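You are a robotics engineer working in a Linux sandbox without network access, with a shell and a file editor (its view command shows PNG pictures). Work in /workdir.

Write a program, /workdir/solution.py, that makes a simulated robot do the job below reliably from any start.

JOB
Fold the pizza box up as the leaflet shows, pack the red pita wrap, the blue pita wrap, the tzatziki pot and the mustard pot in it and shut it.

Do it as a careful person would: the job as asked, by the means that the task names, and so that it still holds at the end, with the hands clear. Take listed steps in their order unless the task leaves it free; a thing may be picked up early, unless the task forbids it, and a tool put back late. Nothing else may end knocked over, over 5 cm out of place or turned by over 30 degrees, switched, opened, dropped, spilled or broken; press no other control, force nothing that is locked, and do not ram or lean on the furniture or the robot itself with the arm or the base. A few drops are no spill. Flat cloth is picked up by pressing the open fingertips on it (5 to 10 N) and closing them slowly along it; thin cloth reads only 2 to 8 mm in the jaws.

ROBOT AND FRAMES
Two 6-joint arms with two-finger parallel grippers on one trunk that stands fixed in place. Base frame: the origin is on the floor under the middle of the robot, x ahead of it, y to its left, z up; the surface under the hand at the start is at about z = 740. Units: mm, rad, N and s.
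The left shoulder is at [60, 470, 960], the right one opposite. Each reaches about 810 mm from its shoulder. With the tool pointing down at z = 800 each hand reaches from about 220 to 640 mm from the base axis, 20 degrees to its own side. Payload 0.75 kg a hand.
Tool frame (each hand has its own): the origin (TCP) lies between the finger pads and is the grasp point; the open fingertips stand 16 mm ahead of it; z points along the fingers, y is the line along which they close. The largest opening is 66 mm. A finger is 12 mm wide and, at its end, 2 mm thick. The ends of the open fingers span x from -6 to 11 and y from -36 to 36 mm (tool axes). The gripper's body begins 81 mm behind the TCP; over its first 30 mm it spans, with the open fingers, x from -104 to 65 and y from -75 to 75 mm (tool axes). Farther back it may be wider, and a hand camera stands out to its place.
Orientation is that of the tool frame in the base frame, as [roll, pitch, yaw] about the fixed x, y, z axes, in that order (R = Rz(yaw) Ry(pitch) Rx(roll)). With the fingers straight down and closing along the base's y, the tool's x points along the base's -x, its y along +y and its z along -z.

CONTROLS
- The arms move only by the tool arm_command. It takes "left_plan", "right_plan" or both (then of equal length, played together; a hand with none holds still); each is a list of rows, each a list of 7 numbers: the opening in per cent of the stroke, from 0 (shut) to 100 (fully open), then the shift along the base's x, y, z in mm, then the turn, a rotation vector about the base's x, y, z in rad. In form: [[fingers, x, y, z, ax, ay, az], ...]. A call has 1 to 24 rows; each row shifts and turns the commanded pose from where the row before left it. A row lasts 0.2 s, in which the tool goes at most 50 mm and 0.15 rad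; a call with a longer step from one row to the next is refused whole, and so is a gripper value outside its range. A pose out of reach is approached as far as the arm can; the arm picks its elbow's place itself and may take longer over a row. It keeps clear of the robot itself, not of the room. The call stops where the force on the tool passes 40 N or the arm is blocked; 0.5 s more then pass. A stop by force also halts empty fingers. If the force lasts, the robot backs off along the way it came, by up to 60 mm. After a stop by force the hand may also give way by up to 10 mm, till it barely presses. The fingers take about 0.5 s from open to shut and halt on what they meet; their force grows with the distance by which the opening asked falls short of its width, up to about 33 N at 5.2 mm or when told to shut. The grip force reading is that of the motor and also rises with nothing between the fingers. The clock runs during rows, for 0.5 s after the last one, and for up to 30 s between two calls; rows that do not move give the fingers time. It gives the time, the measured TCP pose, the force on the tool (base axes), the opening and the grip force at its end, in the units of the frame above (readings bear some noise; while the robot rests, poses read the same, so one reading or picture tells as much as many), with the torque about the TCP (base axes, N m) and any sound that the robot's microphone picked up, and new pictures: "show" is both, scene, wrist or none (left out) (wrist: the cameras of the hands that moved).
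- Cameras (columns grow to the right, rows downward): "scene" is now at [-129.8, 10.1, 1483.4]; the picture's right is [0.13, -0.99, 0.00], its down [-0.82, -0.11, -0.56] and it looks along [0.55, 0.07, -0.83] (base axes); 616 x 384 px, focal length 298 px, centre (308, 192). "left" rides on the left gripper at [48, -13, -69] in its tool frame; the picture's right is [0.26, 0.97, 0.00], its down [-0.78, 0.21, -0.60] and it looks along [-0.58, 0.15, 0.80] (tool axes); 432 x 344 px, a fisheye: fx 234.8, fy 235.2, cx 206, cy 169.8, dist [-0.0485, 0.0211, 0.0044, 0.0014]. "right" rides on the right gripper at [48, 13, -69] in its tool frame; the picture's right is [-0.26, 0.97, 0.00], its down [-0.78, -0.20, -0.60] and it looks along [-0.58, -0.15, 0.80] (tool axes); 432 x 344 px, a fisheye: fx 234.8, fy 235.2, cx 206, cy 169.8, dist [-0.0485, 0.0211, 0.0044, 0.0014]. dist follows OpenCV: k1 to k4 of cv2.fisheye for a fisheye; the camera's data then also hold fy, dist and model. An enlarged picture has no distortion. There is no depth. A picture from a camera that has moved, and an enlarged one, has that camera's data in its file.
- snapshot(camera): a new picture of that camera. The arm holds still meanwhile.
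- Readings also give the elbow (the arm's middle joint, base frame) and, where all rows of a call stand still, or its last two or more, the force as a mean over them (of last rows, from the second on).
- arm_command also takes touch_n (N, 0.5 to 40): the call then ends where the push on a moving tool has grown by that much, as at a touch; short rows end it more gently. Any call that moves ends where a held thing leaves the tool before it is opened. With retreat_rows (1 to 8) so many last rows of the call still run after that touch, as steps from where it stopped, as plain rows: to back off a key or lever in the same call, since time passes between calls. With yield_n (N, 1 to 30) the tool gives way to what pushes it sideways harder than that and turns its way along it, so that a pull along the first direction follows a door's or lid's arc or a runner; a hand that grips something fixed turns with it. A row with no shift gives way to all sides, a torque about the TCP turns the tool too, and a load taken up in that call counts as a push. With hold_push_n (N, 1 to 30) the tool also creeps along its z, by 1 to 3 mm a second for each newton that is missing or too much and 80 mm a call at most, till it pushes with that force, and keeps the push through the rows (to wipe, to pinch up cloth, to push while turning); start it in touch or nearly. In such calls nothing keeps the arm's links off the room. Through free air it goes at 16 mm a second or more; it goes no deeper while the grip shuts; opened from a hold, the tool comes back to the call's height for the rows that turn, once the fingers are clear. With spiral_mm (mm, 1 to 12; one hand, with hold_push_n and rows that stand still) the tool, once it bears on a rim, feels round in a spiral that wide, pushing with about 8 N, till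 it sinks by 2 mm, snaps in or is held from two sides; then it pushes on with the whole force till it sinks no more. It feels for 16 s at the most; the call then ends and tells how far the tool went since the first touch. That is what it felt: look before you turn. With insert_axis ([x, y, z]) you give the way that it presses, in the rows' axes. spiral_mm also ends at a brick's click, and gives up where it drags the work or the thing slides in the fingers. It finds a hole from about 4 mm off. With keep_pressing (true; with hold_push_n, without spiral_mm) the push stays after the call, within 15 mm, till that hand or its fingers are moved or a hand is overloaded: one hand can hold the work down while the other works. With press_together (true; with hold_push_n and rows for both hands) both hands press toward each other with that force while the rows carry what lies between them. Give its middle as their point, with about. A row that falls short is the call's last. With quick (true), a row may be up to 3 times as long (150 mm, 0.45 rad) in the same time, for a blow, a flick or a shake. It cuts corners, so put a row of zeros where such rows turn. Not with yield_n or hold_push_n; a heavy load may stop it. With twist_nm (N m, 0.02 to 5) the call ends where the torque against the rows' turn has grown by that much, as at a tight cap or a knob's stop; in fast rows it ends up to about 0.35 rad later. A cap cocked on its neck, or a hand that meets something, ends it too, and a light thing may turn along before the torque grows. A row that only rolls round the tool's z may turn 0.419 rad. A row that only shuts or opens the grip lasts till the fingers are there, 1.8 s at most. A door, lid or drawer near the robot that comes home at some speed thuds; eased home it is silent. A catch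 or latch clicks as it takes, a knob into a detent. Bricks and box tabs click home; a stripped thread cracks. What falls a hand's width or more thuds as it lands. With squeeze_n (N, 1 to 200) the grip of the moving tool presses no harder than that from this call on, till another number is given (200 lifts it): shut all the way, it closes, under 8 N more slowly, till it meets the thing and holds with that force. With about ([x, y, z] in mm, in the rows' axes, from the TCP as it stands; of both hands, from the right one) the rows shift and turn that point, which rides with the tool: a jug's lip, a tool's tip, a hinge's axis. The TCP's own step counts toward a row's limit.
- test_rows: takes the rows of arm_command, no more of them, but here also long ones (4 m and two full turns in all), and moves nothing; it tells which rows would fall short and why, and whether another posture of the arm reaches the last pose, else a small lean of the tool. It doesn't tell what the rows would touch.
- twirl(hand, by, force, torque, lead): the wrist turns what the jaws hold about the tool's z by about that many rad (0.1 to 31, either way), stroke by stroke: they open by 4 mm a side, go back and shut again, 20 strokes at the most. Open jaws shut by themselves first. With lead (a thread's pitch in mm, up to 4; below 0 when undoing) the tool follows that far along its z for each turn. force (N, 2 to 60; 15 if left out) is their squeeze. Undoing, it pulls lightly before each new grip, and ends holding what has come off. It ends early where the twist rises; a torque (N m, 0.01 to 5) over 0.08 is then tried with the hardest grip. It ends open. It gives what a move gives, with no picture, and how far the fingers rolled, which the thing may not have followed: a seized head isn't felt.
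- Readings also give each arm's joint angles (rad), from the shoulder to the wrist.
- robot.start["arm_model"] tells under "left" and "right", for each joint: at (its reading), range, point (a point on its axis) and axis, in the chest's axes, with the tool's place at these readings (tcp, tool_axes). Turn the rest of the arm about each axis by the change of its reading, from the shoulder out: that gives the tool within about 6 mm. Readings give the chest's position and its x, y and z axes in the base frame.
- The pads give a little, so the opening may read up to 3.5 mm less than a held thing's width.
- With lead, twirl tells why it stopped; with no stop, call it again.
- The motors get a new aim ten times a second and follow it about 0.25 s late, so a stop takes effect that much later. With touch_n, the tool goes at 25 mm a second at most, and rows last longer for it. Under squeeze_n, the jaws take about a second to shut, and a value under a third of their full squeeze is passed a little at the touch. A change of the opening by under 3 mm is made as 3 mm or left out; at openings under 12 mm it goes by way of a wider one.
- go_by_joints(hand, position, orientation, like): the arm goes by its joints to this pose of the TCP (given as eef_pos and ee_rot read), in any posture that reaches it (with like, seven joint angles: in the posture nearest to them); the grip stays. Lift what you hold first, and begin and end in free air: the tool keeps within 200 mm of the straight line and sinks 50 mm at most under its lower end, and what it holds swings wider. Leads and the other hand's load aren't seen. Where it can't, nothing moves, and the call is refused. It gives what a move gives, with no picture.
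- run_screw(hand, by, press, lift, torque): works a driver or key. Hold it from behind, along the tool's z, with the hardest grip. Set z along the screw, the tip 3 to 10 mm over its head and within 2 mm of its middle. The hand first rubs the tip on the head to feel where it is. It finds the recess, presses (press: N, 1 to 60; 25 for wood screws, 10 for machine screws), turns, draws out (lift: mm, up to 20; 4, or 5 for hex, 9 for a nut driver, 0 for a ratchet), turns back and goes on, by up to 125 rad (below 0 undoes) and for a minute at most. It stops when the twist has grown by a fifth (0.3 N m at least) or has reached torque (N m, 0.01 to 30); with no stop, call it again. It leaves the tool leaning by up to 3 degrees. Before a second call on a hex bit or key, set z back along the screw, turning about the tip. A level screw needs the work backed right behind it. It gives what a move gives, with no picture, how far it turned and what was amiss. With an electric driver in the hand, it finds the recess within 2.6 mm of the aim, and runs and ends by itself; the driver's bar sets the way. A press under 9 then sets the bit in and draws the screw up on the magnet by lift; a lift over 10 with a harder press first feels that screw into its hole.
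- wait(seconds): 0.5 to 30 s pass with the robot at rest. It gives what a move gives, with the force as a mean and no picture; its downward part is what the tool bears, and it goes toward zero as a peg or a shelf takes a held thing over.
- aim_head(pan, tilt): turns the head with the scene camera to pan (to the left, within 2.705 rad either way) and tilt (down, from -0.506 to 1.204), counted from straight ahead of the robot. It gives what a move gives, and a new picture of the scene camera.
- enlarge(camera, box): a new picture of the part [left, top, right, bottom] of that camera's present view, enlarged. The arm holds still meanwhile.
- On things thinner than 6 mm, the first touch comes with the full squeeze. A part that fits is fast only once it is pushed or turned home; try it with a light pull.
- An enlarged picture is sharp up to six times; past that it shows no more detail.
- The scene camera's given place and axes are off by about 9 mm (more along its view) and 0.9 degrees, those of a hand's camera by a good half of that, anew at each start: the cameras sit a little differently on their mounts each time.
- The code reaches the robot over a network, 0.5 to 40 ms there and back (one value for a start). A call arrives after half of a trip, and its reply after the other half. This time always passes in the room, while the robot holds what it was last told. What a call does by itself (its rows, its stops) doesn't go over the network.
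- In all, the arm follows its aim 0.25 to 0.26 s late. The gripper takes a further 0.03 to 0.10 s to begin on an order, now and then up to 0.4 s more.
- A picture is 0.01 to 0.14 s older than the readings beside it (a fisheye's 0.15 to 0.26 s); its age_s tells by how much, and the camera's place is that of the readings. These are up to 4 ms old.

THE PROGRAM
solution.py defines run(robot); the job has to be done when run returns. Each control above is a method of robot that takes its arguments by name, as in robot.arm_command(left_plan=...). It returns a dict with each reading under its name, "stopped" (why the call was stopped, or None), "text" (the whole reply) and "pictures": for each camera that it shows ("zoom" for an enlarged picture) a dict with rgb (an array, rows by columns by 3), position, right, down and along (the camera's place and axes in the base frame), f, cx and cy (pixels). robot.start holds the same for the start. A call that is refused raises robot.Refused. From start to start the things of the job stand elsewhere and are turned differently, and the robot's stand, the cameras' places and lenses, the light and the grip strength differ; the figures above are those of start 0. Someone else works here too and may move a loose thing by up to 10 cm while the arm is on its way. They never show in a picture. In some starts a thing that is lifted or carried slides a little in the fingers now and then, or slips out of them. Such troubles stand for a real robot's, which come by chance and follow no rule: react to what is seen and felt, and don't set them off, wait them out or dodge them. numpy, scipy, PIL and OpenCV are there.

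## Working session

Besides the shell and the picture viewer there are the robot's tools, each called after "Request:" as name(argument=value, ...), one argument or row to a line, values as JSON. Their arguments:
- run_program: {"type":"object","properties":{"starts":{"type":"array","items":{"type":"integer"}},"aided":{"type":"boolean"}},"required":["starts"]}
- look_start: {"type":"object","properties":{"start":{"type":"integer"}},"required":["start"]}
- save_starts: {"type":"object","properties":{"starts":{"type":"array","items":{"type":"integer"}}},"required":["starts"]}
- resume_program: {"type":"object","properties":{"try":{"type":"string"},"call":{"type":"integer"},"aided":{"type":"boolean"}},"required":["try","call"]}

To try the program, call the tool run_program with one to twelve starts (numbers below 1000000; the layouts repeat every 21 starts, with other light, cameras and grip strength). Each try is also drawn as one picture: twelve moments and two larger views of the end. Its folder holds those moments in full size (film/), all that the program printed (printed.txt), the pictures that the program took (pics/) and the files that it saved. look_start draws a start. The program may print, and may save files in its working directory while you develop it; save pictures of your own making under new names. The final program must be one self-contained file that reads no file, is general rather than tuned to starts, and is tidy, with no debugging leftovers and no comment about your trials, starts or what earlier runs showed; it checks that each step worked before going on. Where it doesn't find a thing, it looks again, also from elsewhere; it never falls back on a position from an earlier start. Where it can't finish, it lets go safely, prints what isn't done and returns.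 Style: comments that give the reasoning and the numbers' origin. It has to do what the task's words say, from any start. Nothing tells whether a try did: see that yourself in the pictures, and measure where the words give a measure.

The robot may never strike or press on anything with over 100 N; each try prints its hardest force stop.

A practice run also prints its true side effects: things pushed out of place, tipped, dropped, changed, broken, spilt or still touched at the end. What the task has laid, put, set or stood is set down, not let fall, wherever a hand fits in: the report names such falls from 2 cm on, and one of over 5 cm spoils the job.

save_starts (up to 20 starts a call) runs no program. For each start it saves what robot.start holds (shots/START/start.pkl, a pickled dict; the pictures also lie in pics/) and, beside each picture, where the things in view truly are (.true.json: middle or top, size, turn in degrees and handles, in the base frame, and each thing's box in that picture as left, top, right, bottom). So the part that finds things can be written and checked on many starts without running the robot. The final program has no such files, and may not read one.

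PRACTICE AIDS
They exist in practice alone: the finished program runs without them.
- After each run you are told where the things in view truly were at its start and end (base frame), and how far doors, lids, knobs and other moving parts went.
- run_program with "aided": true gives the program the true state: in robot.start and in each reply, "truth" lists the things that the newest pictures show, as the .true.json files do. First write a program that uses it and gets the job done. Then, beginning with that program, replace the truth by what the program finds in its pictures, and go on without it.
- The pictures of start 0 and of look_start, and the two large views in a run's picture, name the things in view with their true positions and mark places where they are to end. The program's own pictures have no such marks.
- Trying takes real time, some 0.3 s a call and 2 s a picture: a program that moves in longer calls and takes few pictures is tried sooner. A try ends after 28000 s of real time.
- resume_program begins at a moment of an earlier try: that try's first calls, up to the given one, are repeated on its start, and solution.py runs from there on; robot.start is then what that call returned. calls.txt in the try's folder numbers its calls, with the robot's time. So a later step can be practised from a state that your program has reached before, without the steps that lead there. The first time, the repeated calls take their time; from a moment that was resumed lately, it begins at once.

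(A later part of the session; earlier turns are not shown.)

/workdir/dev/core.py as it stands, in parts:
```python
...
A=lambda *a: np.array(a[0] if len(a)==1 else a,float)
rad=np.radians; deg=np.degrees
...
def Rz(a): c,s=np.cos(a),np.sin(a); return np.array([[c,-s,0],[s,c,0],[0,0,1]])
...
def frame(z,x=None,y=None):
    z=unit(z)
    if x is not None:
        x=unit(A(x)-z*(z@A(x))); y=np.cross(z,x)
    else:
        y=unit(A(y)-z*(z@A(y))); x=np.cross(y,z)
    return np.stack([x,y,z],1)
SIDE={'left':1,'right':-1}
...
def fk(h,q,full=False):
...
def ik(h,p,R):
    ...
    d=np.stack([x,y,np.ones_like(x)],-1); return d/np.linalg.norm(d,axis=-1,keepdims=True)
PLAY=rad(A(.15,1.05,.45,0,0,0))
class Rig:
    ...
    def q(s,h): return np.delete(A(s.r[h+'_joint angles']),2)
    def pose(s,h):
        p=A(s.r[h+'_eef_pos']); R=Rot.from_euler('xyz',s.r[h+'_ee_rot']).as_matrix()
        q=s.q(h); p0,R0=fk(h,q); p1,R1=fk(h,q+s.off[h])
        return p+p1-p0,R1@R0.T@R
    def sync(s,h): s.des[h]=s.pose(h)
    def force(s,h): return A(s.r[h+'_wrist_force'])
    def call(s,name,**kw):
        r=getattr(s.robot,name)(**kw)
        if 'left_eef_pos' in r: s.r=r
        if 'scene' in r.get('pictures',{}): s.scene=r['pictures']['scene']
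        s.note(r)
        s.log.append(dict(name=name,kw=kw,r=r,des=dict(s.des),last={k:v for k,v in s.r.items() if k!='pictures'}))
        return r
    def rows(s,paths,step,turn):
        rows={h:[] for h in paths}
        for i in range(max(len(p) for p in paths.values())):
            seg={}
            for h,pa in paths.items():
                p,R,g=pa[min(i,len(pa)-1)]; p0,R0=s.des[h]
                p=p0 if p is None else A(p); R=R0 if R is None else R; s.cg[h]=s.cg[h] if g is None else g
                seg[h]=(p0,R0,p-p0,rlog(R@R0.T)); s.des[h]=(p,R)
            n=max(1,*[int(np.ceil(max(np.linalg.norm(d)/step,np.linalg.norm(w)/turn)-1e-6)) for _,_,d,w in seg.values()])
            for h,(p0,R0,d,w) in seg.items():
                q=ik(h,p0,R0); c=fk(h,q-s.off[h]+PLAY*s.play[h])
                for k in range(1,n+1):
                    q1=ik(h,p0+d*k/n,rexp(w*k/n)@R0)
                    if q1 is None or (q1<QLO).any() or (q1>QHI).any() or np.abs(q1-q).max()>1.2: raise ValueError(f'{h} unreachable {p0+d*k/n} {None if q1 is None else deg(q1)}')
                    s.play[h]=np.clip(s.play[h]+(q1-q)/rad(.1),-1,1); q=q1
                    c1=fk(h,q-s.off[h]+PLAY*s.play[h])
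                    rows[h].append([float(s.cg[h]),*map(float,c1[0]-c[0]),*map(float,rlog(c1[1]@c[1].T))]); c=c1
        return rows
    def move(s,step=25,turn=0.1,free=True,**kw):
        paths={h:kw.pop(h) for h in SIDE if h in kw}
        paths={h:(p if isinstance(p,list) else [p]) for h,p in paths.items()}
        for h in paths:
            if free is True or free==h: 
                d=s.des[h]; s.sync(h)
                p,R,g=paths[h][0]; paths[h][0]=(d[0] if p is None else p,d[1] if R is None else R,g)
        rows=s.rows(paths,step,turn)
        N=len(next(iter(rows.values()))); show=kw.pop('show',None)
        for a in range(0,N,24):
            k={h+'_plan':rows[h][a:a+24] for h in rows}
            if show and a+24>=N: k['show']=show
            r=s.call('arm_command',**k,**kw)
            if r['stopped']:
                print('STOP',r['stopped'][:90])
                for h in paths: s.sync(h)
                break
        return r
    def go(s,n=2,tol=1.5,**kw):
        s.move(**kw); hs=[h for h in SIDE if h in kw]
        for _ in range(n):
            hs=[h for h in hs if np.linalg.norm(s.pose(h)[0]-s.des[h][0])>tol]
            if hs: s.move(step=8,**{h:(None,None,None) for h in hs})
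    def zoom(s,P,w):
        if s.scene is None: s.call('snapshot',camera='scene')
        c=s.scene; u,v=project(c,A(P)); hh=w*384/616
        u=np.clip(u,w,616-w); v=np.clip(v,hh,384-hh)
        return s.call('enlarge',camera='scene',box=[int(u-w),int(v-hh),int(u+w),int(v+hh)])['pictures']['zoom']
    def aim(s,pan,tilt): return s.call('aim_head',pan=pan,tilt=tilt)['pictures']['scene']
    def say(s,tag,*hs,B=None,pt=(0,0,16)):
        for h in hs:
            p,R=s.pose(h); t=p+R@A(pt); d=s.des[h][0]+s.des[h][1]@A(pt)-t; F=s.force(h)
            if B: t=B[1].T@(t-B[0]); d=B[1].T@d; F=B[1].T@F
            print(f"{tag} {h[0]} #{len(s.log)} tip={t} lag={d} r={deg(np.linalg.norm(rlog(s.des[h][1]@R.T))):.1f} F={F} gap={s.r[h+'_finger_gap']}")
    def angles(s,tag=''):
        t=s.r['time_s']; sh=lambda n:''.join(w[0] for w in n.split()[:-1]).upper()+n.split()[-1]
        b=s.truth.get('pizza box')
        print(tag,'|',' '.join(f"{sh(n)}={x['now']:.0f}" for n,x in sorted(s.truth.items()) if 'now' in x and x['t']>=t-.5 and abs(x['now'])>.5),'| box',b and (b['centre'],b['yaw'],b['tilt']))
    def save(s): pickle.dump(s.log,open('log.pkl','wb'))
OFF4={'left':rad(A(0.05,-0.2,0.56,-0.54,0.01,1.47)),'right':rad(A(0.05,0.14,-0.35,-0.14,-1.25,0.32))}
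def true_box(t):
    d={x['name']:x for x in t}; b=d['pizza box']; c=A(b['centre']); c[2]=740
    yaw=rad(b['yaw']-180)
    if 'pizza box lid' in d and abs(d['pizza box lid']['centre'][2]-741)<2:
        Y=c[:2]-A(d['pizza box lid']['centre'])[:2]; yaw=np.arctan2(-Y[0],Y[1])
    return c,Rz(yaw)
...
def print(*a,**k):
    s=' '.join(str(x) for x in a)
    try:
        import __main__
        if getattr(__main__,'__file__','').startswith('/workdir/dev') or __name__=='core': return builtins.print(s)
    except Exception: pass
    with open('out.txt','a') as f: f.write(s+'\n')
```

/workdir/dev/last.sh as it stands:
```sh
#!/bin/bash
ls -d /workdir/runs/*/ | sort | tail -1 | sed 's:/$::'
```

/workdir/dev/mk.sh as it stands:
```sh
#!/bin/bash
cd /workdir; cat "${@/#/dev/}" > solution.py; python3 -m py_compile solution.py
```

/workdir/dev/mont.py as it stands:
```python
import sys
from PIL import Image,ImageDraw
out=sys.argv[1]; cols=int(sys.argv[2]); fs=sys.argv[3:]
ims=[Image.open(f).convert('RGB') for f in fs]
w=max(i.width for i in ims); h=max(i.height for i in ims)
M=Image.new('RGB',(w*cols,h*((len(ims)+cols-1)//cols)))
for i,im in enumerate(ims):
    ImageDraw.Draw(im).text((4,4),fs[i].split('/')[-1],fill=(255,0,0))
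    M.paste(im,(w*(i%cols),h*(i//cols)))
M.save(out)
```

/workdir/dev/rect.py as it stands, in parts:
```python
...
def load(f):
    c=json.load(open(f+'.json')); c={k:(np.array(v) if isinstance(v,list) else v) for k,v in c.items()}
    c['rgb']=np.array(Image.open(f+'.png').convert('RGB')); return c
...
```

View /workdir/v/a.png

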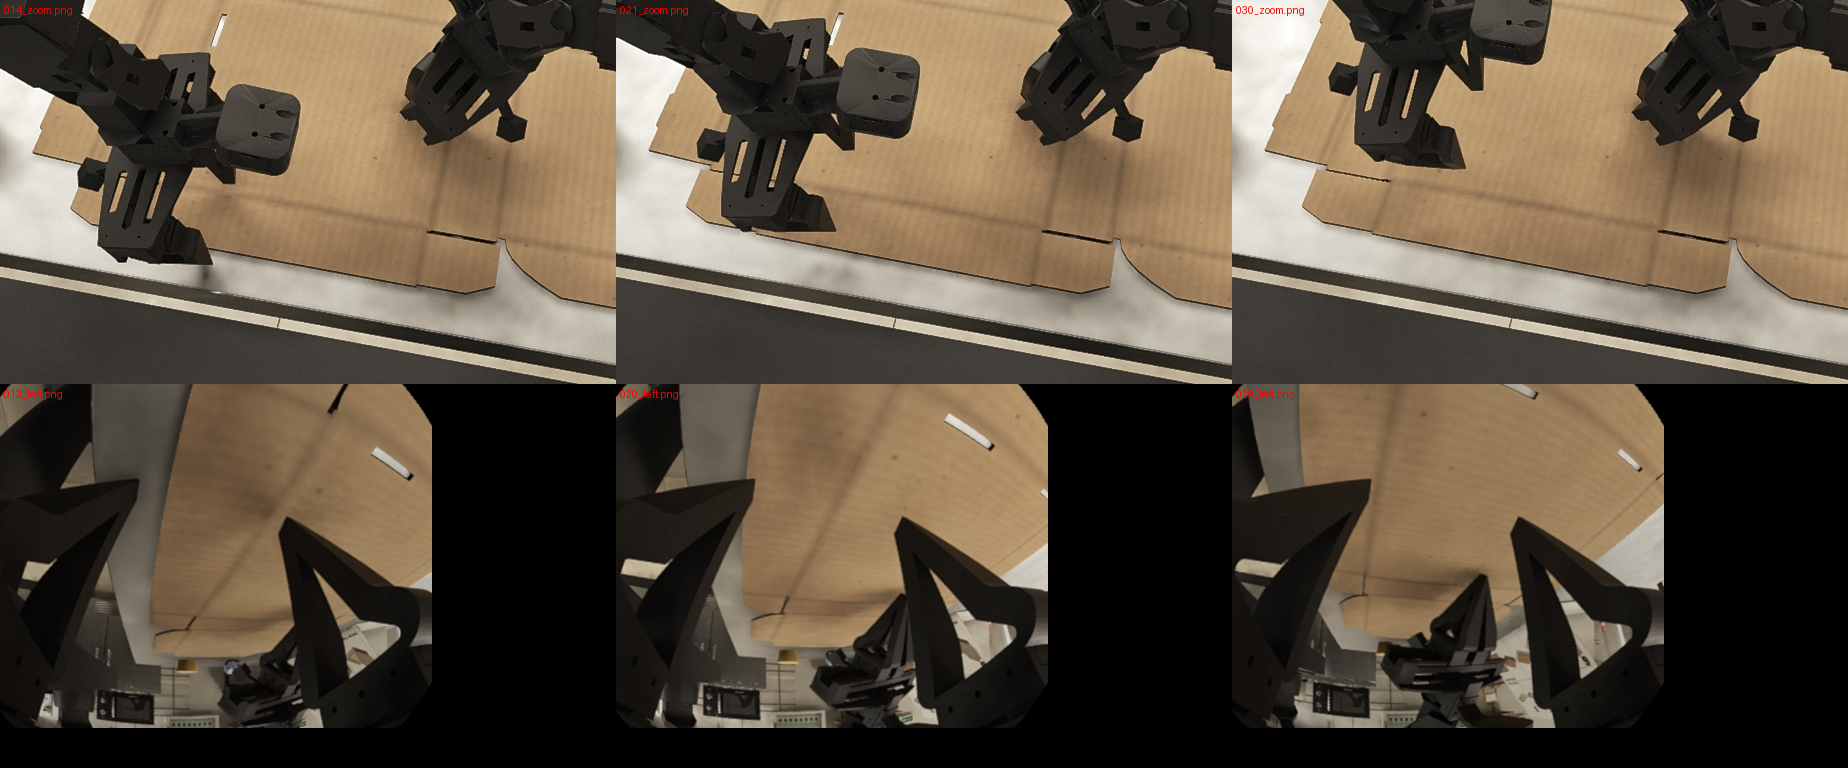

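```bash
cd /workdir; cat > dev/e3.py <<'E'
def run(robot):
    g=Rig(robot,OFF4)
    try: job(g)
    finally: g.save()
def job(g):
    B=true_box(g.robot.start['truth']); c,Rb=B
    W=lambda *p:c+Rb@A(p)
    def at(p,R,pt,gr=None): return (W(*p)-R@A(pt),R,gr)
    g.aim(0.2,0.95)
    TIP=(2.5,0,16)
    RH=frame(Rb@A(.25,.65,-1),x=Rb@A(-.4,-.9,0))
    RL=frame(Rb@A(.08,-.15,-1),y=Rb@A(1,0,0))
    FP=(2.5,-33,16)
    g.move(left=at((-159,50,120),RL,FP,100),right=at((20,-70,120),RH,TIP,0))
    g.go(left=at((-159,50,12),RL,FP,100),right=at((20,-70,15),RH,TIP,0))
    g.move(right=at((20,-70,-6),RH,TIP),step=4); g.say('hold','right',B=B,pt=TIP)
    g.move(left=at((-159,50,-8),RL,FP),step=1.5,touch_n=3,show='wrist'); g.say('down','left',B=B,pt=FP)
    g.move(left=[(None,None,0)]*5,free=False,squeeze_n=5,show='wrist'); g.say('sq','left',B=B,pt=FP); print(g.r['left_grip_force'])
    g.zoom(W(-100,0,20),75); g.angles()
    for p in [(-159,50,4),(-159,50,9),(-158,50,16),(-155,50,24),(-150,50,30),(-142,50,33),(-135,50,35)]:
        g.move(left=at(p,RL,FP),step=2,free=False,show='wrist'); g.say(str(p),'left',B=B,pt=FP)
        g.zoom(W(-100,0,20),75); g.angles()
    g.move(left=[(None,None,100)]*3,free=False)
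    g.move(left=at((-135,50,80),RL,FP),step=10,free=False,show='wrist')
    for i in range(3):
        g.zoom(W(-100,0,20),75); g.angles('after'); g.call('wait',seconds=5)
E
dev/mk.sh core.py e3.py
```

```text
(no output)
```

Request:
run_program(
  starts=[4],
  aided=true,
)

```text
start 4: the program ran to its end; ended at 47 s after 31 calls; force stops 0; side effects: none; picture: runs/008_start4/film.png
truly, at the start (base frame, mm): pizza box middle [421.0, 130.0, 741.0], turned 180.0 degrees; red pita wrap middle [511.0, 491.0, 757.0], turned 43.0 degrees; pizza box inside top [421.0, 128.0, 743.0], turned 180.0 degrees; blue pita wrap middle [507.0, -371.0, 757.0], turned -161.0 degrees; tzatziki pot middle [343.0, 400.0, 756.0], turned -138.0 degrees; mustard pot middle [379.0, -352.0, 756.0], turned -132.0 degrees; pizza box right back ear middle [294.0, 0.0, 741.0], turned to 0.0 degrees (shut 90.0, open 0.0); pizza box back wall middle [420.0, -2.0, 741.0], turned to -0.0 degrees (shut 90.0, open 0.0); pizza box right lid wing middle [303.0, -130.0, 741.0], turned to 0.0 degrees (shut 90.0, open 0.0); pizza box lid middle [419.0, -128.0, 741.0], turned to 0.0 degrees (shut 90.0, open 0.0); pizza box right side middle [295.0, 130.0, 741.0], turned to 0.0 degrees (shut 90.0, open 0.0); pizza box left back ear middle [546.0, -2.0, 741.0], turned to 0.0 degrees (shut 90.0, open 0.0); pizza box left lid wing middle [536.0, -132.0, 741.0], turned to 0.0 degrees (shut 90.0, open 0.0); pizza box right front ear middle [296.0, 263.0, 741.0], turned to -0.0 degrees (shut 90.0, open 0.0); pizza box lid flap middle [418.0, -249.0, 741.0], turned to 0.0 degrees (shut 90.0, open 0.0); pizza box front wall middle [422.0, 261.0, 741.0], turned to -0.0 degrees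 (shut 90.0, open 0.0)
truly, at the end (base frame, mm): pizza box middle [424.0, 134.0, 741.0], turned 180.0 degrees; red pita wrap middle [511.0, 491.0, 757.0], turned 43.0 degrees; pizza box inside top [424.0, 133.0, 743.0], turned 180.0 degrees; blue pita wrap middle [507.0, -371.0, 757.0], turned -161.0 degrees; tzatziki pot middle [343.0, 400.0, 756.0], turned -138.0 degrees; mustard pot middle [379.0, -352.0, 756.0], turned -132.0 degrees; pizza box back wall middle [423.0, 3.0, 742.0], turned to 0.0 degrees (shut 90.0, open 0.0); pizza box right side middle [298.0, 135.0, 742.0], turned to 0.1 degrees (shut 90.0, open 0.0); pizza box left back ear middle [549.0, 3.0, 742.0], turned to 0.0 degrees (shut 90.0, open 0.0); pizza box left side middle [551.0, 133.0, 742.0], turned to 0.0 degrees (shut 90.0, open 0.0); pizza box right front ear middle [299.0, 268.0, 742.0], turned to -0.0 degrees (shut 90.0, open 0.0); pizza box right back ear middle [297.0, 5.0, 742.0], turned to 0.0 degrees (shut 90.0, open 0.0); pizza box front wall middle [425.0, 266.0, 741.0], turned to -0.0 degrees (shut 90.0, open 0.0); pizza box lid middle [423.0, -123.0, 742.0], turned to -0.0 degrees (shut 90.0, open 0.0); pizza box wall top middle [426.0, 294.0, 741.0], turned to 0.0 degrees (shut 90.0, open 0.0); pizza box inner wall middle [426.0, 321.0, 741.0], turned to 0.0 degrees (shut 90.0, open 0.0)
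truly, parts that move: pizza box right back ear turns from 90 (shut) to 0 (open) degrees: 0 at the start, 0 to 0 on the way, 0 at the end; pizza box back wall turns from 90 (shut) to 0 (open) degrees: -0 at the start, -0 to -0 on the way, 0 at the end; pizza box right lid wing turns from 90 (shut) to 0 (open) degrees: 0 at the start, 0 to 0 on the way, 0 at the end; pizza box lid turns from 90 (shut) to 0 (open) degrees: 0 at the start, 0 to 0 on the way, -0 at the end; pizza box right side turns from 90 (shut) to 0 (open) degrees: 0 at the start, 0 to 0.1 on the way, 0.1 at the end; pizza box left back ear turns from 90 (shut) to 0 (open) degrees: 0 at the start, 0 to 0 on the way, 0 at the end; pizza box left lid wing turns from 90 (shut) to 0 (open) degrees: 0 at the start, 0 to 0 on the way, 0 at the end; pizza box right front ear turns from 90 (shut) to 0 (open) degrees: -0 at the start, -0 to -0 on the way, -0 at the end
```

```bash
cd /workdir; R=$(dev/last.sh); cat $R/out.txt; python3 dev/mont.py v/a.png 4 $(ls $R/pics/*left.png | sed -n '3p;5p;7p;10p')
```

```text
hold r #6 tip=[ 22.8 -65.7   6.9] lag=[ -2.8  -4.3 -12.9] r=1.2 F=[-5.5 -7.9 10.7] gap=0.0
STOP stopped in row 4 (left hand): the force on the tool changed by as much as was asked; the c
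down l #7 tip=[-162.1   53.1    6.9] lag=[0. 0. 0.] r=0.0 F=[ 0.2 -0.9  1. ] gap=65.9
sq l #8 tip=[-162.2   53.1    7. ] lag=[ 0.1  0.  -0.1] r=0.0 F=[ 1.7  0.3 -1. ] gap=0.0
25.9
 |  | box ([424.0, 134.0, 741.0], 180.0, 0)
(-159, 50, 4) l #10 tip=[-160.1   50.4    7.2] lag=[ 1.1 -0.4 -3.2] r=0.3 F=[-2.6  2.8  1.9] gap=0.0
 |  | box ([424.0, 134.0, 741.0], 180.0, 0)
(-159, 50, 9) l #12 tip=[-157.6   47.5   13.6] lag=[-1.4  2.5 -4.6] r=0.7 F=[-0.8 -0.1 -2.9] gap=0.0
 |  | box ([424.0, 134.0, 741.0], 180.0, 0)
(-158, 50, 16) l #14 tip=[-156.6   46.7   21.4] lag=[-1.4  3.3 -5.4] r=1.1 F=[ 0.6 -1.1 -3.4] gap=0.0
 |  | box ([424.0, 134.0, 741.0], 180.0, 0)
(-155, 50, 24) l #16 tip=[-154.8   47.7   27.4] lag=[-0.2  2.3 -3.4] r=0.9 F=[-1.   0.2 -4.1] gap=0.0
 |  | box ([424.0, 134.0, 741.0], 180.0, 0)
(-150, 50, 30) l #18 tip=[-150.5   47.8   33.7] lag=[ 0.5  2.2 -3.7] r=1.0 F=[-1.  -0.  -3.7] gap=0.0
 |  | box ([424.0, 134.0, 741.0], 180.0, 0)
(-142, 50, 33) l #20 tip=[-142.6   48.3   36.2] lag=[ 0.6  1.7 -3.2] r=0.9 F=[-2.1  2.7  1.5] gap=0.0
 |  | box ([424.0, 134.0, 741.0], 180.0, 0)
(-135, 50, 35) l #22 tip=[-135.    48.    38.3] lag=[ 0.   2.  -3.3] r=0.8 F=[-3.1  3.1  0.3] gap=0.0
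 |  | box ([424.0, 134.0, 741.0], 180.0, 0)
after |  | box ([424.0, 134.0, 741.0], 180.0, 0)
after |  | box ([424.0, 134.0, 741.0], 180.0, 0)
after |  | box ([424.0, 134.0, 741.0], 180.0, 0)
```

View /workdir/v/a.png

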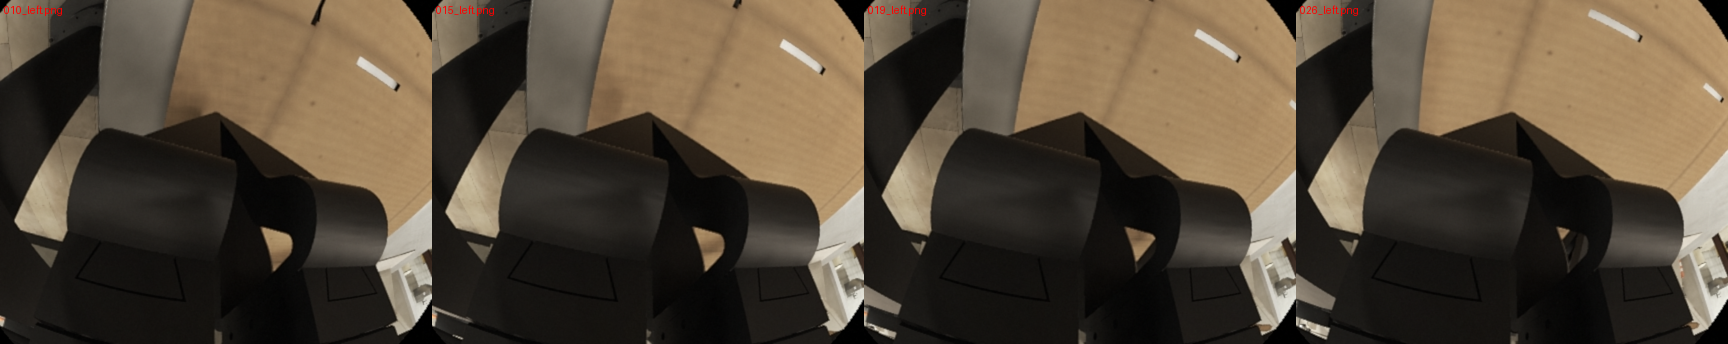

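```bash
cd /workdir; cat > dev/e4.py <<'E'
PLAY=PLAY*0
def run(robot):
    g=Rig(robot); rng=np.random.default_rng(2); out=[]
    for i in range(10):
        q0={}
        for h in SIDE:
            while True:
                r=rng.uniform(300,700); az=SIDE[h]*rng.uniform(-.6,-.2)
                o=A(np.cos(az),np.sin(az),0); p=A(60,470*SIDE[h],rng.uniform(850,900))+r*o
                if h=='right' and p[0]>560: continue
                z=A(0,0,-1)+o*rng.uniform(-.1,1)+np.cross([0,0,1],o)*rng.uniform(-.3,.3)
                R=frame(z,x=-o)@Rz(rng.uniform(-1,1)); q=ik(h,p,R)
                if q is not None and q[2]>.6 and q[4]>.4 and abs(p[1])>130: break
            q0[h]=q
        g.move(free=False,**{h:(*fk(h,q0[h]),0) for h in SIDE})
        sg=A(rng.choice([-1,1],6).tolist())
        for k,(a,step) in enumerate([(1,4),(-1,4),(1,4),(1,4),(-1,25),(1,25),(1,None)]):
            if k==3: sg=sg*A(1,1,-1,-1,1,-1)
            if step: g.move(free=False,step=step,turn=step/200,**{h:(*fk(h,q0[h]+a*sg*rad(2.5)),0) for h in SIDE})
            else: g.call('wait',seconds=3)
            for h in SIDE: out.append((h,i,k,a*sg,q0[h]+a*sg*rad(2.5),g.q(h),g.force(h)))
    pickle.dump(out,open('sweep.pkl','wb'))
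E
dev/mk.sh core.py e4.py
```

```text
(no output)
```

Request:
run_program(
  starts=[13],
)

```text
start 13: the program ran to its end; ended at 246 s after 86 calls; force stops 0; side effects: none; picture: runs/009_start13/film.png
truly, at the start (base frame, mm): pizza box middle [449.0, 230.0, 741.0], turned 162.0 degrees; red pita wrap middle [610.0, 482.0, 757.0], turned 23.0 degrees; pizza box inside top [449.0, 228.0, 743.0], turned 162.0 degrees; blue pita wrap middle [562.0, -295.0, 757.0], turned -140.0 degrees; tzatziki pot middle [309.0, 533.0, 756.0], turned 174.0 degrees; mustard pot middle [367.0, -238.0, 756.0], turned 73.0 degrees; pizza box lid middle [371.0, -15.0, 741.0], turned to 0.0 degrees (shut 90.0, open 0.0); pizza box lid flap middle [334.0, -131.0, 741.0], turned to 0.0 degrees (shut 90.0, open 0.0); pizza box right lid wing middle [259.0, 17.0, 741.0], turned to 0.0 degrees (shut 90.0, open 0.0); pizza box left lid wing middle [481.0, -54.0, 741.0], turned to 0.0 degrees (shut 90.0, open 0.0); pizza box back wall middle [409.0, 105.0, 741.0], turned to -0.0 degrees (shut 90.0, open 0.0); pizza box right back ear middle [289.0, 144.0, 741.0], turned to 0.0 degrees (shut 90.0, open 0.0); pizza box right front ear middle [370.0, 394.0, 741.0], turned to -0.0 degrees (shut 90.0, open 0.0); pizza box front wall middle [489.0, 355.0, 741.0], turned to -0.0 degrees (shut 90.0, open 0.0); pizza box wall top middle [498.0, 381.0, 741.0], turned to 0.0 degrees (shut 90.0, open 0.0); pizza box left back ear middle [529.0, 67.0, 741.0], turned to 0.0 degrees (shut 90.0, open 0.0)
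truly, at the end (base frame, mm): pizza box middle [449.0, 230.0, 741.0], turned 162.0 degrees; red pita wrap middle [610.0, 482.0, 757.0], turned 23.0 degrees; pizza box inside top [449.0, 228.0, 743.0], turned 162.0 degrees; blue pita wrap middle [562.0, -295.0, 757.0], turned -140.0 degrees; tzatziki pot middle [309.0, 533.0, 756.0], turned 174.0 degrees; mustard pot middle [367.0, -238.0, 756.0], turned 73.0 degrees; pizza box left side middle [569.0, 191.0, 741.0], turned to 0.0 degrees (shut 90.0, open 0.0); pizza box left front ear middle [610.0, 318.0, 741.0], turned to -0.0 degrees (shut 90.0, open 0.0); pizza box left back ear middle [529.0, 67.0, 741.0], turned to 0.0 degrees (shut 90.0, open 0.0); pizza box lid flap middle [334.0, -131.0, 741.0], turned to 0.0 degrees (shut 90.0, open 0.0); pizza box front wall middle [489.0, 355.0, 741.0], turned to -0.0 degrees (shut 90.0, open 0.0); pizza box back wall middle [409.0, 105.0, 741.0], turned to -0.0 degrees (shut 90.0, open 0.0); pizza box wall top middle [498.0, 381.0, 741.0], turned to 0.0 degrees (shut 90.0, open 0.0); pizza box inner wall middle [506.0, 407.0, 741.0], turned to 0.0 degrees (shut 90.0, open 0.0); leaflet middle [739.0, -71.0, 873.0], turned -89.0 degrees; pizza box left lid wing middle [481.0, -54.0, 741.0], turned to 0.0 degrees (shut 90.0, open 0.0)
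truly, parts that move: pizza box lid turns from 90 (shut) to 0 (open) degrees: 0 at the start, 0 to 0 on the way, 0 at the end; pizza box lid flap turns from 90 (shut) to 0 (open) degrees: 0 at the start, 0 to 0 on the way, 0 at the end; pizza box right lid wing turns from 90 (shut) to 0 (open) degrees: 0 at the start, 0 to 0 on the way, 0 at the end; pizza box left lid wing turns from 90 (shut) to 0 (open) degrees: 0 at the start, 0 to 0 on the way, 0 at the end; pizza box back wall turns from 90 (shut) to 0 (open) degrees: -0 at the start, -0 to -0 on the way, -0 at the end; pizza box right back ear turns from 90 (shut) to 0 (open) degrees: 0 at the start, 0 to 0 on the way, 0 at the end; pizza box right front ear turns from 90 (shut) to 0 (open) degrees: -0 at the start, -0 to -0 on the way, -0 at the end; pizza box front wall turns from 90 (shut) to 0 (open) degrees: -0 at the start, -0 to -0 on the way, -0 at the end
```

```bash
cd /workdir; R=$(dev/last.sh); cat $R/out.txt; cat > dev/fr3.py <<'E'
from core import *
import sys
np.set_printoptions(precision=2)
out=pickle.load(open(sys.argv[1]+'/sweep.pkl','rb'))
for h in SIDE:
  for i in range(10):
    D=[o for o in out if o[0]==h and o[1]==i]
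    e=[deg(o[4]-o[5]) for o in D]
    d=(e[2]-e[1])/2*D[2][3]; b=(e[2]+e[1])/2; d2=(e[5]-e[4])/2*D[5][3]; b2=(e[5]+e[4])/2
    p,R=fk(h,D[0][4])
    print(h[0],int(np.hypot(p[0]-60,abs(p[1])-470)),deg(D[0][4])[1:].round(),'d',d,'b',b,'fast',d2[:3],b2[:3],'wait',np.abs(e[6]-e[5]).max().round(2))
E
cd dev; python3 fr3.py $R
```

```text
l 430 [ 14. 100.  -6.  59. -25.] d [0.15 1.3  0.15 0.15 0.41 0.29] b [ 0.3  -0.04 -0.53 -0.63 -0.3   0.75] fast [0.27 1.15 0.61] [ 0.47 -0.01 -0.65] wait 0.23
l 493 [ 29.  91. -16.  52.  15.] d [ 0.09  1.35  0.04  0.18 -0.25  0.21] b [ 0.05 -0.25 -0.92 -0.17  0.39  0.28] fast [0.15 1.21 0.55] [ 0.28 -0.1  -1.15] wait 0.23
l 528 [ 21.  92. -18.  42.   5.] d [ 0.15  1.21  0.47  0.21  0.06 -0.02] b [ 0.25  0.08 -1.1  -0.81  0.32  0.91] fast [0.18 1.15 0.49] [ 0.28  0.14 -1.12] wait 0.23
l 338 [ 14. 115.  17.  61. -60.] d [0.21 1.18 0.35 0.01 0.24 0.15] b [ 0.68  0.17 -0.8  -0.9  -0.89  1.24] fast [0.09 1.01 0.49] [ 0.68  0.28 -0.88] wait 0.23
l 490 [30. 85.  0. 60. 23.] d [ 0.15  1.21  0.7   0.12 -0.11  0.12] b [ 0.21  0.05 -1.72 -0.03  0.69  0.55] fast [0.15 1.44 0.18] [ 0.15  0.11 -1.84] wait 0.17
l 631 [ 48.  43. -16.  70.  -2.] d [0.15 1.3  0.49 0.21 0.21 0.29] b [ 0.15  0.05 -2.37 -0.55  0.89  0.55] fast [0.15 1.5  0.87] [ 0.21  0.42 -3.15] wait 0.29
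l 471 [ 15. 113. -40.  27.  59.] d [ 0.15  1.01  0.38 -0.02  0.18  0.09] b [-0.1   0.2  -1.46  1.08  0.27 -0.6 ] fast [0.21 1.15 0.41] [-0.04  0.17 -1.54] wait 0.4
l 690 [52. 46.  8. 45. 49.] d [ 0.21  1.64  0.92 -0.05  0.35  0.35] b [-0.22  0.33 -3.5   0.76  1.47 -0.35] fast [ 0.18  1.7  -0.14] [-0.3   0.39 -3.36] wait 0.4
l 296 [ -4. 133.  -4.  44.   8.] d [0.21 0.81 0.38 0.29 0.24 0.15] b [-0.07  1.14 -0.9  -0.22 -0.49  0.29] fast [0.06 1.1  0.24] [-0.21  0.97 -0.88] wait 0.23
l 633 [ 47.  48.   7.  62. -29.] d [ 0.21  1.7  -0.31 -0.02 -0.31 -0.19] b [ 0.06  0.09 -2.71 -0.91  1.09  0.98] fast [0.09 1.38 0.75] [ 0.17  0.01 -2.45] wait 0.23
r 495 [ 15. 110.  38.  25. -17.] d [ 0.15  1.3   0.09  0.44  0.35 -0.11] b [ 0.67  0.25 -0.36 -1.23 -1.11  1.24] fast [0.09 1.15 0.64] [ 0.5   0.39 -0.39] wait 0.29
r 570 [51. 57. 17. 69. 10.] d [0.09 1.47 0.18 0.01 0.09 0.06] b [ 0.33 -0.05 -1.26 -0.84  0.09  0.49] fast [0.24 1.58 0.95] [ 0.48 -0.11 -1.12] wait 0.23
r 460 [ 22.  94. -15.  59.  41.] d [0.15 1.15 0.41 0.06 0.27 0.21] b [ 0.35  0.46 -0.56 -0.86 -0.12  0.87] fast [0.15 1.38 0.87] [ 0.47  0.51 -0.5 ] wait 0.4
r 392 [ 24.  97. -10.  72. -52.] d [0.18 1.41 0.09 0.15 0.29 0.21] b [ 0.8  -0.91  1.71 -1.42 -2.81  1.35] fast [0.04 1.21 0.67] [ 0.65 -0.88  1.76] wait 0.34
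r 301 [  2. 124. -13.  58.  27.] d [ 0.35  0.84  0.35 -0.08  0.32  0.04] b [ 0.68  0.97  0.23 -1.11 -1.15  1.6 ] fast [0.21 1.3  0.21] [0.53 0.91 0.25] wait 0.23
r 533 [ 24.  95. -13.  33. -30.] d [ 0.15  1.47  0.15  0.47  0.21 -0.25] b [ 0.52 -0.15  0.81 -3.74 -2.18  3.87] fast [0.27 1.3  0.75] [ 0.63 -0.09  0.56] wait 0.34
r 582 [44. 54. -3. 73. 43.] d [0.27 1.47 0.61 0.41 0.15 0.04] b [ 0.22 -0.31 -0.7  -0.28  0.03  0.23] fast [0.09 1.5  0.35] [ 0.04 -0.34 -0.67] wait 0.23
r 396 [ 11. 115. -23.  47. -21.] d [-0.05  1.1   0.75  0.81  0.47 -0.54] b [ 0.82  0.18  0.61 -2.26 -1.35  2.68] fast [0.15 1.12 0.49] [0.79 0.21 0.69] wait 0.17
r 541 [ 25.  91. -23.  39. -15.] d [ 0.15  1.27  0.61 -0.02  0.15  0.21] b [ 0.75 -0.58  0.66 -3.52 -1.18  3.85] fast [0.18 1.3  0.55] [ 0.89 -0.55  0.49] wait 0.34
r 333 [  1. 125.  10.  48. -47.] d [0.21 1.21 0.27 0.41 0.21 0.41] b [ 1.15  0.13  0.96 -1.43 -2.72  1.65] fast [0.24 0.95 0.49] [1.12 0.27 0.78] wait 0.11cat: /workdir/runs/009_start13/out.txt: No such file or directory
```

```bash
cd /workdir; python3 - <<'E'
s=open('dev/core.py').read()
s=s.replace("PLAY=rad(A(.15,1.05,.45,0,0,0))","""def PLAY(h,p): return rad(A(.16,.55+.0014*np.hypot(p[0]-60,abs(p[1])-470),.45,0,0,0))""")
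s=s.replace("c=fk(h,q-s.off[h]+PLAY*s.play[h])","c=fk(h,q-s.off[h]+PLAY(h,p0)*s.play[h])").replace("c1=fk(h,q-s.off[h]+PLAY*s.play[h])","c1=fk(h,q-s.off[h]+PLAY(h,p0+d*k/n)*s.play[h])")
s=s.replace("for h in paths: s.sync(h)\n                break","for h in paths: s.sync(h); s.play[h]*=0\n                break")
s=s.replace("    def zoom(s,P,w):","""    def touch(s,h,dmax,step=1.0,fn=3.5,d=A(0,0,-1)):
        s.sync(h); f0=None
        for i in range(int(dmax/step)):
            s.move(free=False,**{h:(s.des[h][0]+d*step,None,None)}); f=-s.force(h)@d
            if f>2+fn: return True
        return False
    def zoom(s,P,w):""")
open('dev/core.py','w').write(s)
s=open('dev/e3.py').read()
s=s.replace("left=at((-159,50,12),RL,FP,100)","left=at((-159,50,6),RL,FP,100)")
s=s.replace("g.move(left=at((-159,50,-8),RL,FP),step=1.5,touch_n=3,show='wrist');","g.touch('left',14);")
open('dev/e3.py','w').write(s)
E
dev/mk.sh core.py e3.py
```

```text
(no output)
```

Request:
run_program(
  starts=[4],
  aided=true,
)

```text
start 4: the program ran to its end; ended at 52 s after 36 calls; force stops 0; side effects: pita box is still touched; picture: runs/010_start4/film.png
truly, at the start (base frame, mm): pizza box middle [421.0, 130.0, 741.0], turned 180.0 degrees; red pita wrap middle [511.0, 491.0, 757.0], turned 43.0 degrees; pizza box inside top [421.0, 128.0, 743.0], turned 180.0 degrees; blue pita wrap middle [507.0, -371.0, 757.0], turned -161.0 degrees; tzatziki pot middle [343.0, 400.0, 756.0], turned -138.0 degrees; mustard pot middle [379.0, -352.0, 756.0], turned -132.0 degrees; pizza box right back ear middle [294.0, 0.0, 741.0], turned to 0.0 degrees (shut 90.0, open 0.0); pizza box back wall middle [420.0, -2.0, 741.0], turned to -0.0 degrees (shut 90.0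, open 0.0); pizza box right lid wing middle [303.0, -130.0, 741.0], turned to 0.0 degrees (shut 90.0, open 0.0); pizza box lid middle [419.0, -128.0, 741.0], turned to 0.0 degrees (shut 90.0, open 0.0); pizza box right side middle [295.0, 130.0, 741.0], turned to 0.0 degrees (shut 90.0, open 0.0); pizza box left back ear middle [546.0, -2.0, 741.0], turned to 0.0 degrees (shut 90.0, open 0.0); pizza box left lid wing middle [536.0, -132.0, 741.0], turned to 0.0 degrees (shut 90.0, open 0.0); pizza box right front ear middle [296.0, 263.0, 741.0], turned to -0.0 degrees (shut 90.0, open 0.0); pizza box lid flap middle [418.0, -249.0, 741.0], turned to 0.0 degrees (shut 90.0, open 0.0); pizza box front wall middle [422.0, 261.0, 741.0], turned to -0.0 degrees (shut 90.0, open 0.0)
truly, at the end (base frame, mm): pizza box middle [426.0, 136.0, 741.0], turned 180.0 degrees; red pita wrap middle [511.0, 491.0, 757.0], turned 43.0 degrees; pizza box inside top [426.0, 134.0, 743.0], turned 180.0 degrees; blue pita wrap middle [507.0, -371.0, 757.0], turned -161.0 degrees; tzatziki pot middle [343.0, 400.0, 756.0], turned -138.0 degrees; mustard pot middle [379.0, -352.0, 756.0], turned -132.0 degrees; pizza box back wall middle [425.0, 5.0, 741.0], turned to 0.0 degrees (shut 90.0, open 0.0); pizza box right side middle [300.0, 137.0, 742.0], turned to 0.1 degrees (shut 90.0, open 0.0); pizza box left back ear middle [551.0, 4.0, 742.0], turned to 0.1 degrees (shut 90.0, open 0.0); pizza box right front ear middle [301.0, 269.0, 742.0], turned to -0.0 degrees (shut 90.0, open 0.0); pizza box left side middle [552.0, 135.0, 742.0], turned to 0.0 degrees (shut 90.0, open 0.0); pizza box right back ear middle [299.0, 6.0, 742.0], turned to 0.0 degrees (shut 90.0, open 0.0);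 pizza box front wall middle [427.0, 267.0, 742.0], turned to 0.0 degrees (shut 90.0, open 0.0); pizza box lid middle [424.0, -121.0, 741.0], turned to -0.0 degrees (shut 90.0, open 0.0); pizza box wall top middle [427.0, 295.0, 742.0], turned to -0.0 degrees (shut 90.0, open 0.0); pizza box inner wall middle [427.0, 322.0, 742.0], turned to -0.0 degrees (shut 90.0, open 0.0)
truly, parts that move: pizza box right back ear turns from 90 (shut) to 0 (open) degrees: 0 at the start, 0 to 0 on the way, 0 at the end; pizza box back wall turns from 90 (shut) to 0 (open) degrees: -0 at the start, -0 to -0 on the way, 0 at the end; pizza box right lid wing turns from 90 (shut) to 0 (open) degrees: 0 at the start, 0 to 0 on the way, 0 at the end; pizza box lid turns from 90 (shut) to 0 (open) degrees: 0 at the start, 0 to 0 on the way, -0 at the end; pizza box right side turns from 90 (shut) to 0 (open) degrees: 0 at the start, 0 to 0.1 on the way, 0.1 at the end; pizza box left back ear turns from 90 (shut) to 0 (open) degrees: 0 at the start, 0 to 0.1 on the way, 0.1 at the end; pizza box left lid wing turns from 90 (shut) to 0 (open) degrees: 0 at the start, 0 to 0 on the way, 0 at the end; pizza box right front ear turns from 90 (shut) to 0 (open) degrees: -0 at the start, -0 to -0 on the way, -0 at the end
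```

```bash
cd /workdir; R=$(dev/last.sh); cat $R/out.txt; python3 dev/mont.py v/a.png 4 $(ls $R/pics/*left.png | sed -n '2p;4p;6p;9p')
```

```text
hold r #6 tip=[ 21.6 -66.6   6.9] lag=[ -1.6  -3.4 -12.9] r=0.8 F=[-4.8 -6.5  9.4] gap=0.0
down l #12 tip=[-158.8   49.7    0.7] lag=[ 0.9 -1.5 -0.2] r=0.3 F=[0.8 1.1 6.4] gap=65.9
sq l #13 tip=[-164.5   49.8   -0.1] lag=[ 6.6 -1.5  0.7] r=0.8 F=[-6.9  2.7 13.3] gap=51.0
2.6
 |  | box ([425.0, 135.0, 741.0], 180.0, 0)
(-159, 50, 4) l #15 tip=[-161.6   51.9    4. ] lag=[ 2.6 -1.9  0. ] r=0.4 F=[ 0.8 -2.4 -2.7] gap=30.2
 |  | box ([425.0, 135.0, 741.0], 180.0, 0)
(-159, 50, 9) l #17 tip=[-161.2   51.7    8. ] lag=[ 2.2 -1.7  1. ] r=0.4 F=[ 1.3 -1.9 -3.8] gap=10.2
 |  | box ([425.0, 135.0, 741.0], 180.0, 0)
(-158, 50, 16) l #19 tip=[-157.7   49.9   15.7] lag=[-0.3  0.1  0.3] r=0.2 F=[-1.3  0.9 -3.9] gap=0.0
 |  | box ([425.0, 135.0, 741.0], 180.0, 0)
(-155, 50, 24) l #21 tip=[-154.1   49.6   23.9] lag=[-0.9  0.4  0.1] r=0.3 F=[-0.   0.6 -4. ] gap=0.0
 |  | box ([426.0, 135.0, 741.0], 180.0, 0)
(-150, 50, 30) l #23 tip=[-149.5   50.1   28.8] lag=[-0.5 -0.1  1.2] r=0.5 F=[-1.2  0.5 -4.9] gap=0.0
 |  | box ([426.0, 135.0, 741.0], 180.0, 0)
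(-142, 50, 33) l #25 tip=[-142.3   50.1   31.4] lag=[ 0.3 -0.1  1.6] r=0.3 F=[-3.7  3.1  1. ] gap=0.0
 |  | box ([426.0, 135.0, 741.0], 180.0, 0)
(-135, 50, 35) l #27 tip=[-134.9   50.3   33.6] lag=[-0.1 -0.3  1.4] r=0.2 F=[-3.3  2.4  2. ] gap=0.0
 |  | box ([426.0, 135.0, 741.0], 180.0, 0)
after |  | box ([426.0, 136.0, 741.0], 180.0, 0)
after |  | box ([426.0, 136.0, 741.0], 180.0, 0)
after |  | box ([426.0, 136.0, 741.0], 180.0, 0)
```

View /workdir/v/a.png

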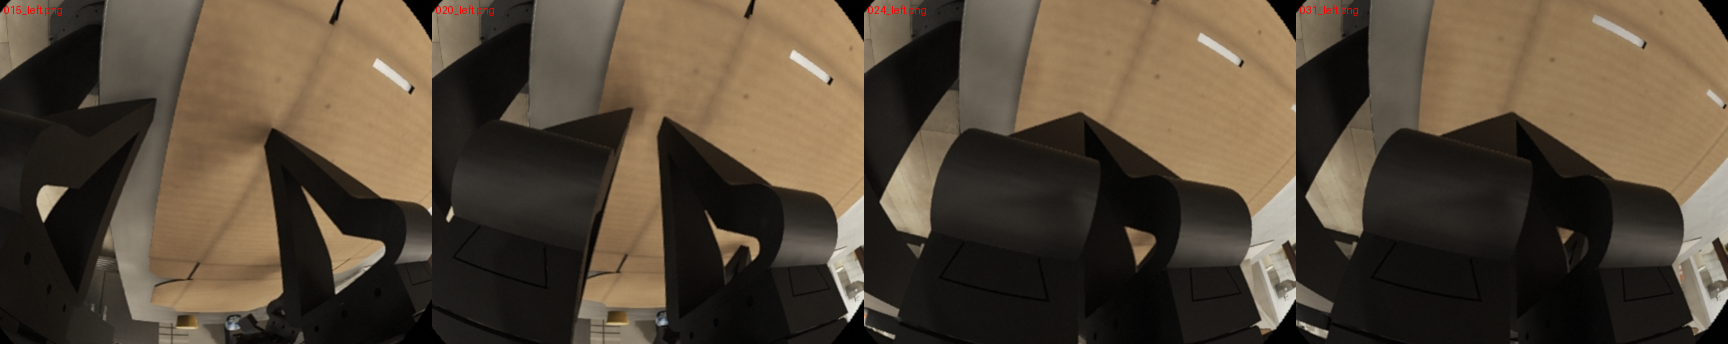

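```bash
cd /workdir; cat > dev/e3.py <<'E'
def run(robot):
    g=Rig(robot,OFF4)
    try: job(g)
    finally: g.save()
def job(g):
    B=true_box(g.robot.start['truth']); c,Rb=B
    W=lambda *p:c+Rb@A(p)
    def at(p,R,pt,gr=None): return (W(*p)-R@A(pt),R,gr)
    g.aim(0.2,0.95)
    TIP=(2.5,0,16)
    RH=frame(Rb@A(.25,.65,-1),x=Rb@A(-.4,-.9,0))
    RL=frame(Rb@A(.15,0,-1),y=Rb@A(1,0,0))
    FP=(2.5,-33,16)
    g.move(left=at((-157,50,120),RL,FP,100),right=at((20,-70,120),RH,TIP,0))
    g.go(left=at((-157,50,6),RL,FP,100),right=at((20,-70,15),RH,TIP,0))
    g.move(right=at((17,-74,-6),RH,TIP),step=4); g.say('hold','right',B=B,pt=TIP)
    g.touch('left',14); g.say('down','left',B=B,pt=FP)
    tip=lambda:Rb.T@(g.pose('left')[0]+g.pose('left')[1]@A(FP)-c)
    z0=tip()[2]; zc=z0+1
    for x in [-157,-155,-152,-149,-147,-145,-143]:
        g.move(left=at((x,50,zc),RL,FP),step=1.5,free=False); g.say(f'{x} {zc:.1f}','left',B=B,pt=FP)
        zc+=.7*(z0+.8-tip()[2])
    g.call('snapshot',camera='left')
    g.zoom(W(-100,0,20),75); g.angles()
    for th in [5,10,17,25,35,45,55]:
        p=(-101.5-41*np.cos(rad(th)),50,zc+50*np.sin(rad(th))-th*.1)
        g.move(left=at(p,RL,FP),step=2,free=False,show='wrist'); g.say(str(th),'left',B=B,pt=FP)
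        g.zoom(W(-100,0,20),75); g.angles()
    for p in [(-115,50,36),(-103,50,36)]:
        g.move(left=at(p,RL,FP),step=2,free=False,show='wrist'); g.say(str(p),'left',B=B,pt=FP)
        g.zoom(W(-100,0,20),75); g.angles()
    g.move(left=[at((-150,50,40),RL,FP),at((-150,50,90),RL,FP)],step=10,free=False,show='wrist')
    for i in range(3):
        g.zoom(W(-100,0,20),75); g.angles('after'); g.call('wait',seconds=5)
E
dev/mk.sh core.py e3.py
```

```text
(no output)
```

Request:
run_program(
  starts=[4],
  aided=true,
)

```text
start 4: the program ran to its end; ended at 54 s after 47 calls; force stops 0; side effects: pita box is still touched; picture: runs/011_start4/film.png
truly, at the start (base frame, mm): pizza box middle [421.0, 130.0, 741.0], turned 180.0 degrees; red pita wrap middle [511.0, 491.0, 757.0], turned 43.0 degrees; pizza box inside top [421.0, 128.0, 743.0], turned 180.0 degrees; blue pita wrap middle [507.0, -371.0, 757.0], turned -161.0 degrees; tzatziki pot middle [343.0, 400.0, 756.0], turned -138.0 degrees; mustard pot middle [379.0, -352.0, 756.0], turned -132.0 degrees; pizza box right back ear middle [294.0, 0.0, 741.0], turned to 0.0 degrees (shut 90.0, open 0.0); pizza box back wall middle [420.0, -2.0, 741.0], turned to -0.0 degrees (shut 90.0, open 0.0); pizza box right lid wing middle [303.0, -130.0, 741.0], turned to 0.0 degrees (shut 90.0, open 0.0); pizza box lid middle [419.0, -128.0, 741.0], turned to 0.0 degrees (shut 90.0, open 0.0); pizza box right side middle [295.0, 130.0, 741.0], turned to 0.0 degrees (shut 90.0, open 0.0); pizza box left back ear middle [546.0, -2.0, 741.0], turned to 0.0 degrees (shut 90.0, open 0.0); pizza box left lid wing middle [536.0, -132.0, 741.0], turned to 0.0 degrees (shut 90.0, open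 0.0); pizza box right front ear middle [296.0, 263.0, 741.0], turned to -0.0 degrees (shut 90.0, open 0.0); pizza box lid flap middle [418.0, -249.0, 741.0], turned to 0.0 degrees (shut 90.0, open 0.0); pizza box front wall middle [422.0, 261.0, 741.0], turned to -0.0 degrees (shut 90.0, open 0.0)
truly, at the end (base frame, mm): pizza box middle [426.0, 131.0, 741.0], turned 178.0 degrees; red pita wrap middle [511.0, 491.0, 757.0], turned 43.0 degrees; pizza box inside top [426.0, 129.0, 743.0], turned 178.0 degrees; blue pita wrap middle [507.0, -371.0, 757.0], turned -161.0 degrees; tzatziki pot middle [343.0, 400.0, 756.0], turned -138.0 degrees; mustard pot middle [379.0, -352.0, 756.0], turned -132.0 degrees; pizza box back wall middle [422.0, 0.0, 741.0], turned to 0.0 degrees (shut 90.0, open 0.0); pizza box right side middle [300.0, 135.0, 742.0], turned to 0.8 degrees (shut 90.0, open 0.0); pizza box left back ear middle [548.0, -3.0, 742.0], turned to 0.0 degrees (shut 90.0, open 0.0); pizza box left side middle [553.0, 127.0, 742.0], turned to 0.0 degrees (shut 90.0, open 0.0); pizza box right back ear middle [297.0, 4.0, 742.0], turned to 0.0 degrees (shut 90.0, open 0.0); pizza box right front ear middle [305.0, 267.0, 742.0], turned to 0.0 degrees (shut 90.0, open 0.0); pizza box lid middle [419.0, -126.0, 741.0], turned to -0.0 degrees (shut 90.0, open 0.0); pizza box front wall middle [430.0, 262.0, 741.0], turned to -0.0 degrees (shut 90.0, open 0.0); pizza box wall top middle [431.0, 290.0, 742.0], turned to -0.0 degrees (shut 90.0, open 0.0); pizza box left lid wing middle [535.0, -133.0, 742.0], turned to 0.0 degrees (shut 90.0, open 0.0)
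truly, parts that move: pizza box right back ear turns from 90 (shut) to 0 (open) degrees: 0 at the start, 0 to 0.1 on the way, 0 at the end; pizza box back wall turns from 90 (shut) to 0 (open) degrees: -0 at the start, -0 to -0 on the way, 0 at the end; pizza box right lid wing turns from 90 (shut) to 0 (open) degrees: 0 at the start, 0 to 0 on the way, 0 at the end; pizza box lid turns from 90 (shut) to 0 (open) degrees: 0 at the start, 0 to 0 on the way, -0 at the end; pizza box right side turns from 90 (shut) to 0 (open) degrees: 0 at the start, 0 to 2.4 on the way, 0.8 at the end; pizza box left back ear turns from 90 (shut) to 0 (open) degrees: 0 at the start, 0 to 0 on the way, 0 at the end; pizza box left lid wing turns from 90 (shut) to 0 (open) degrees: 0 at the start, 0 to 0 on the way, 0 at the end; pizza box right front ear turns from 90 (shut) to 0 (open) degrees: -0 at the start, -0 to -0 on the way, 0 at the end
```

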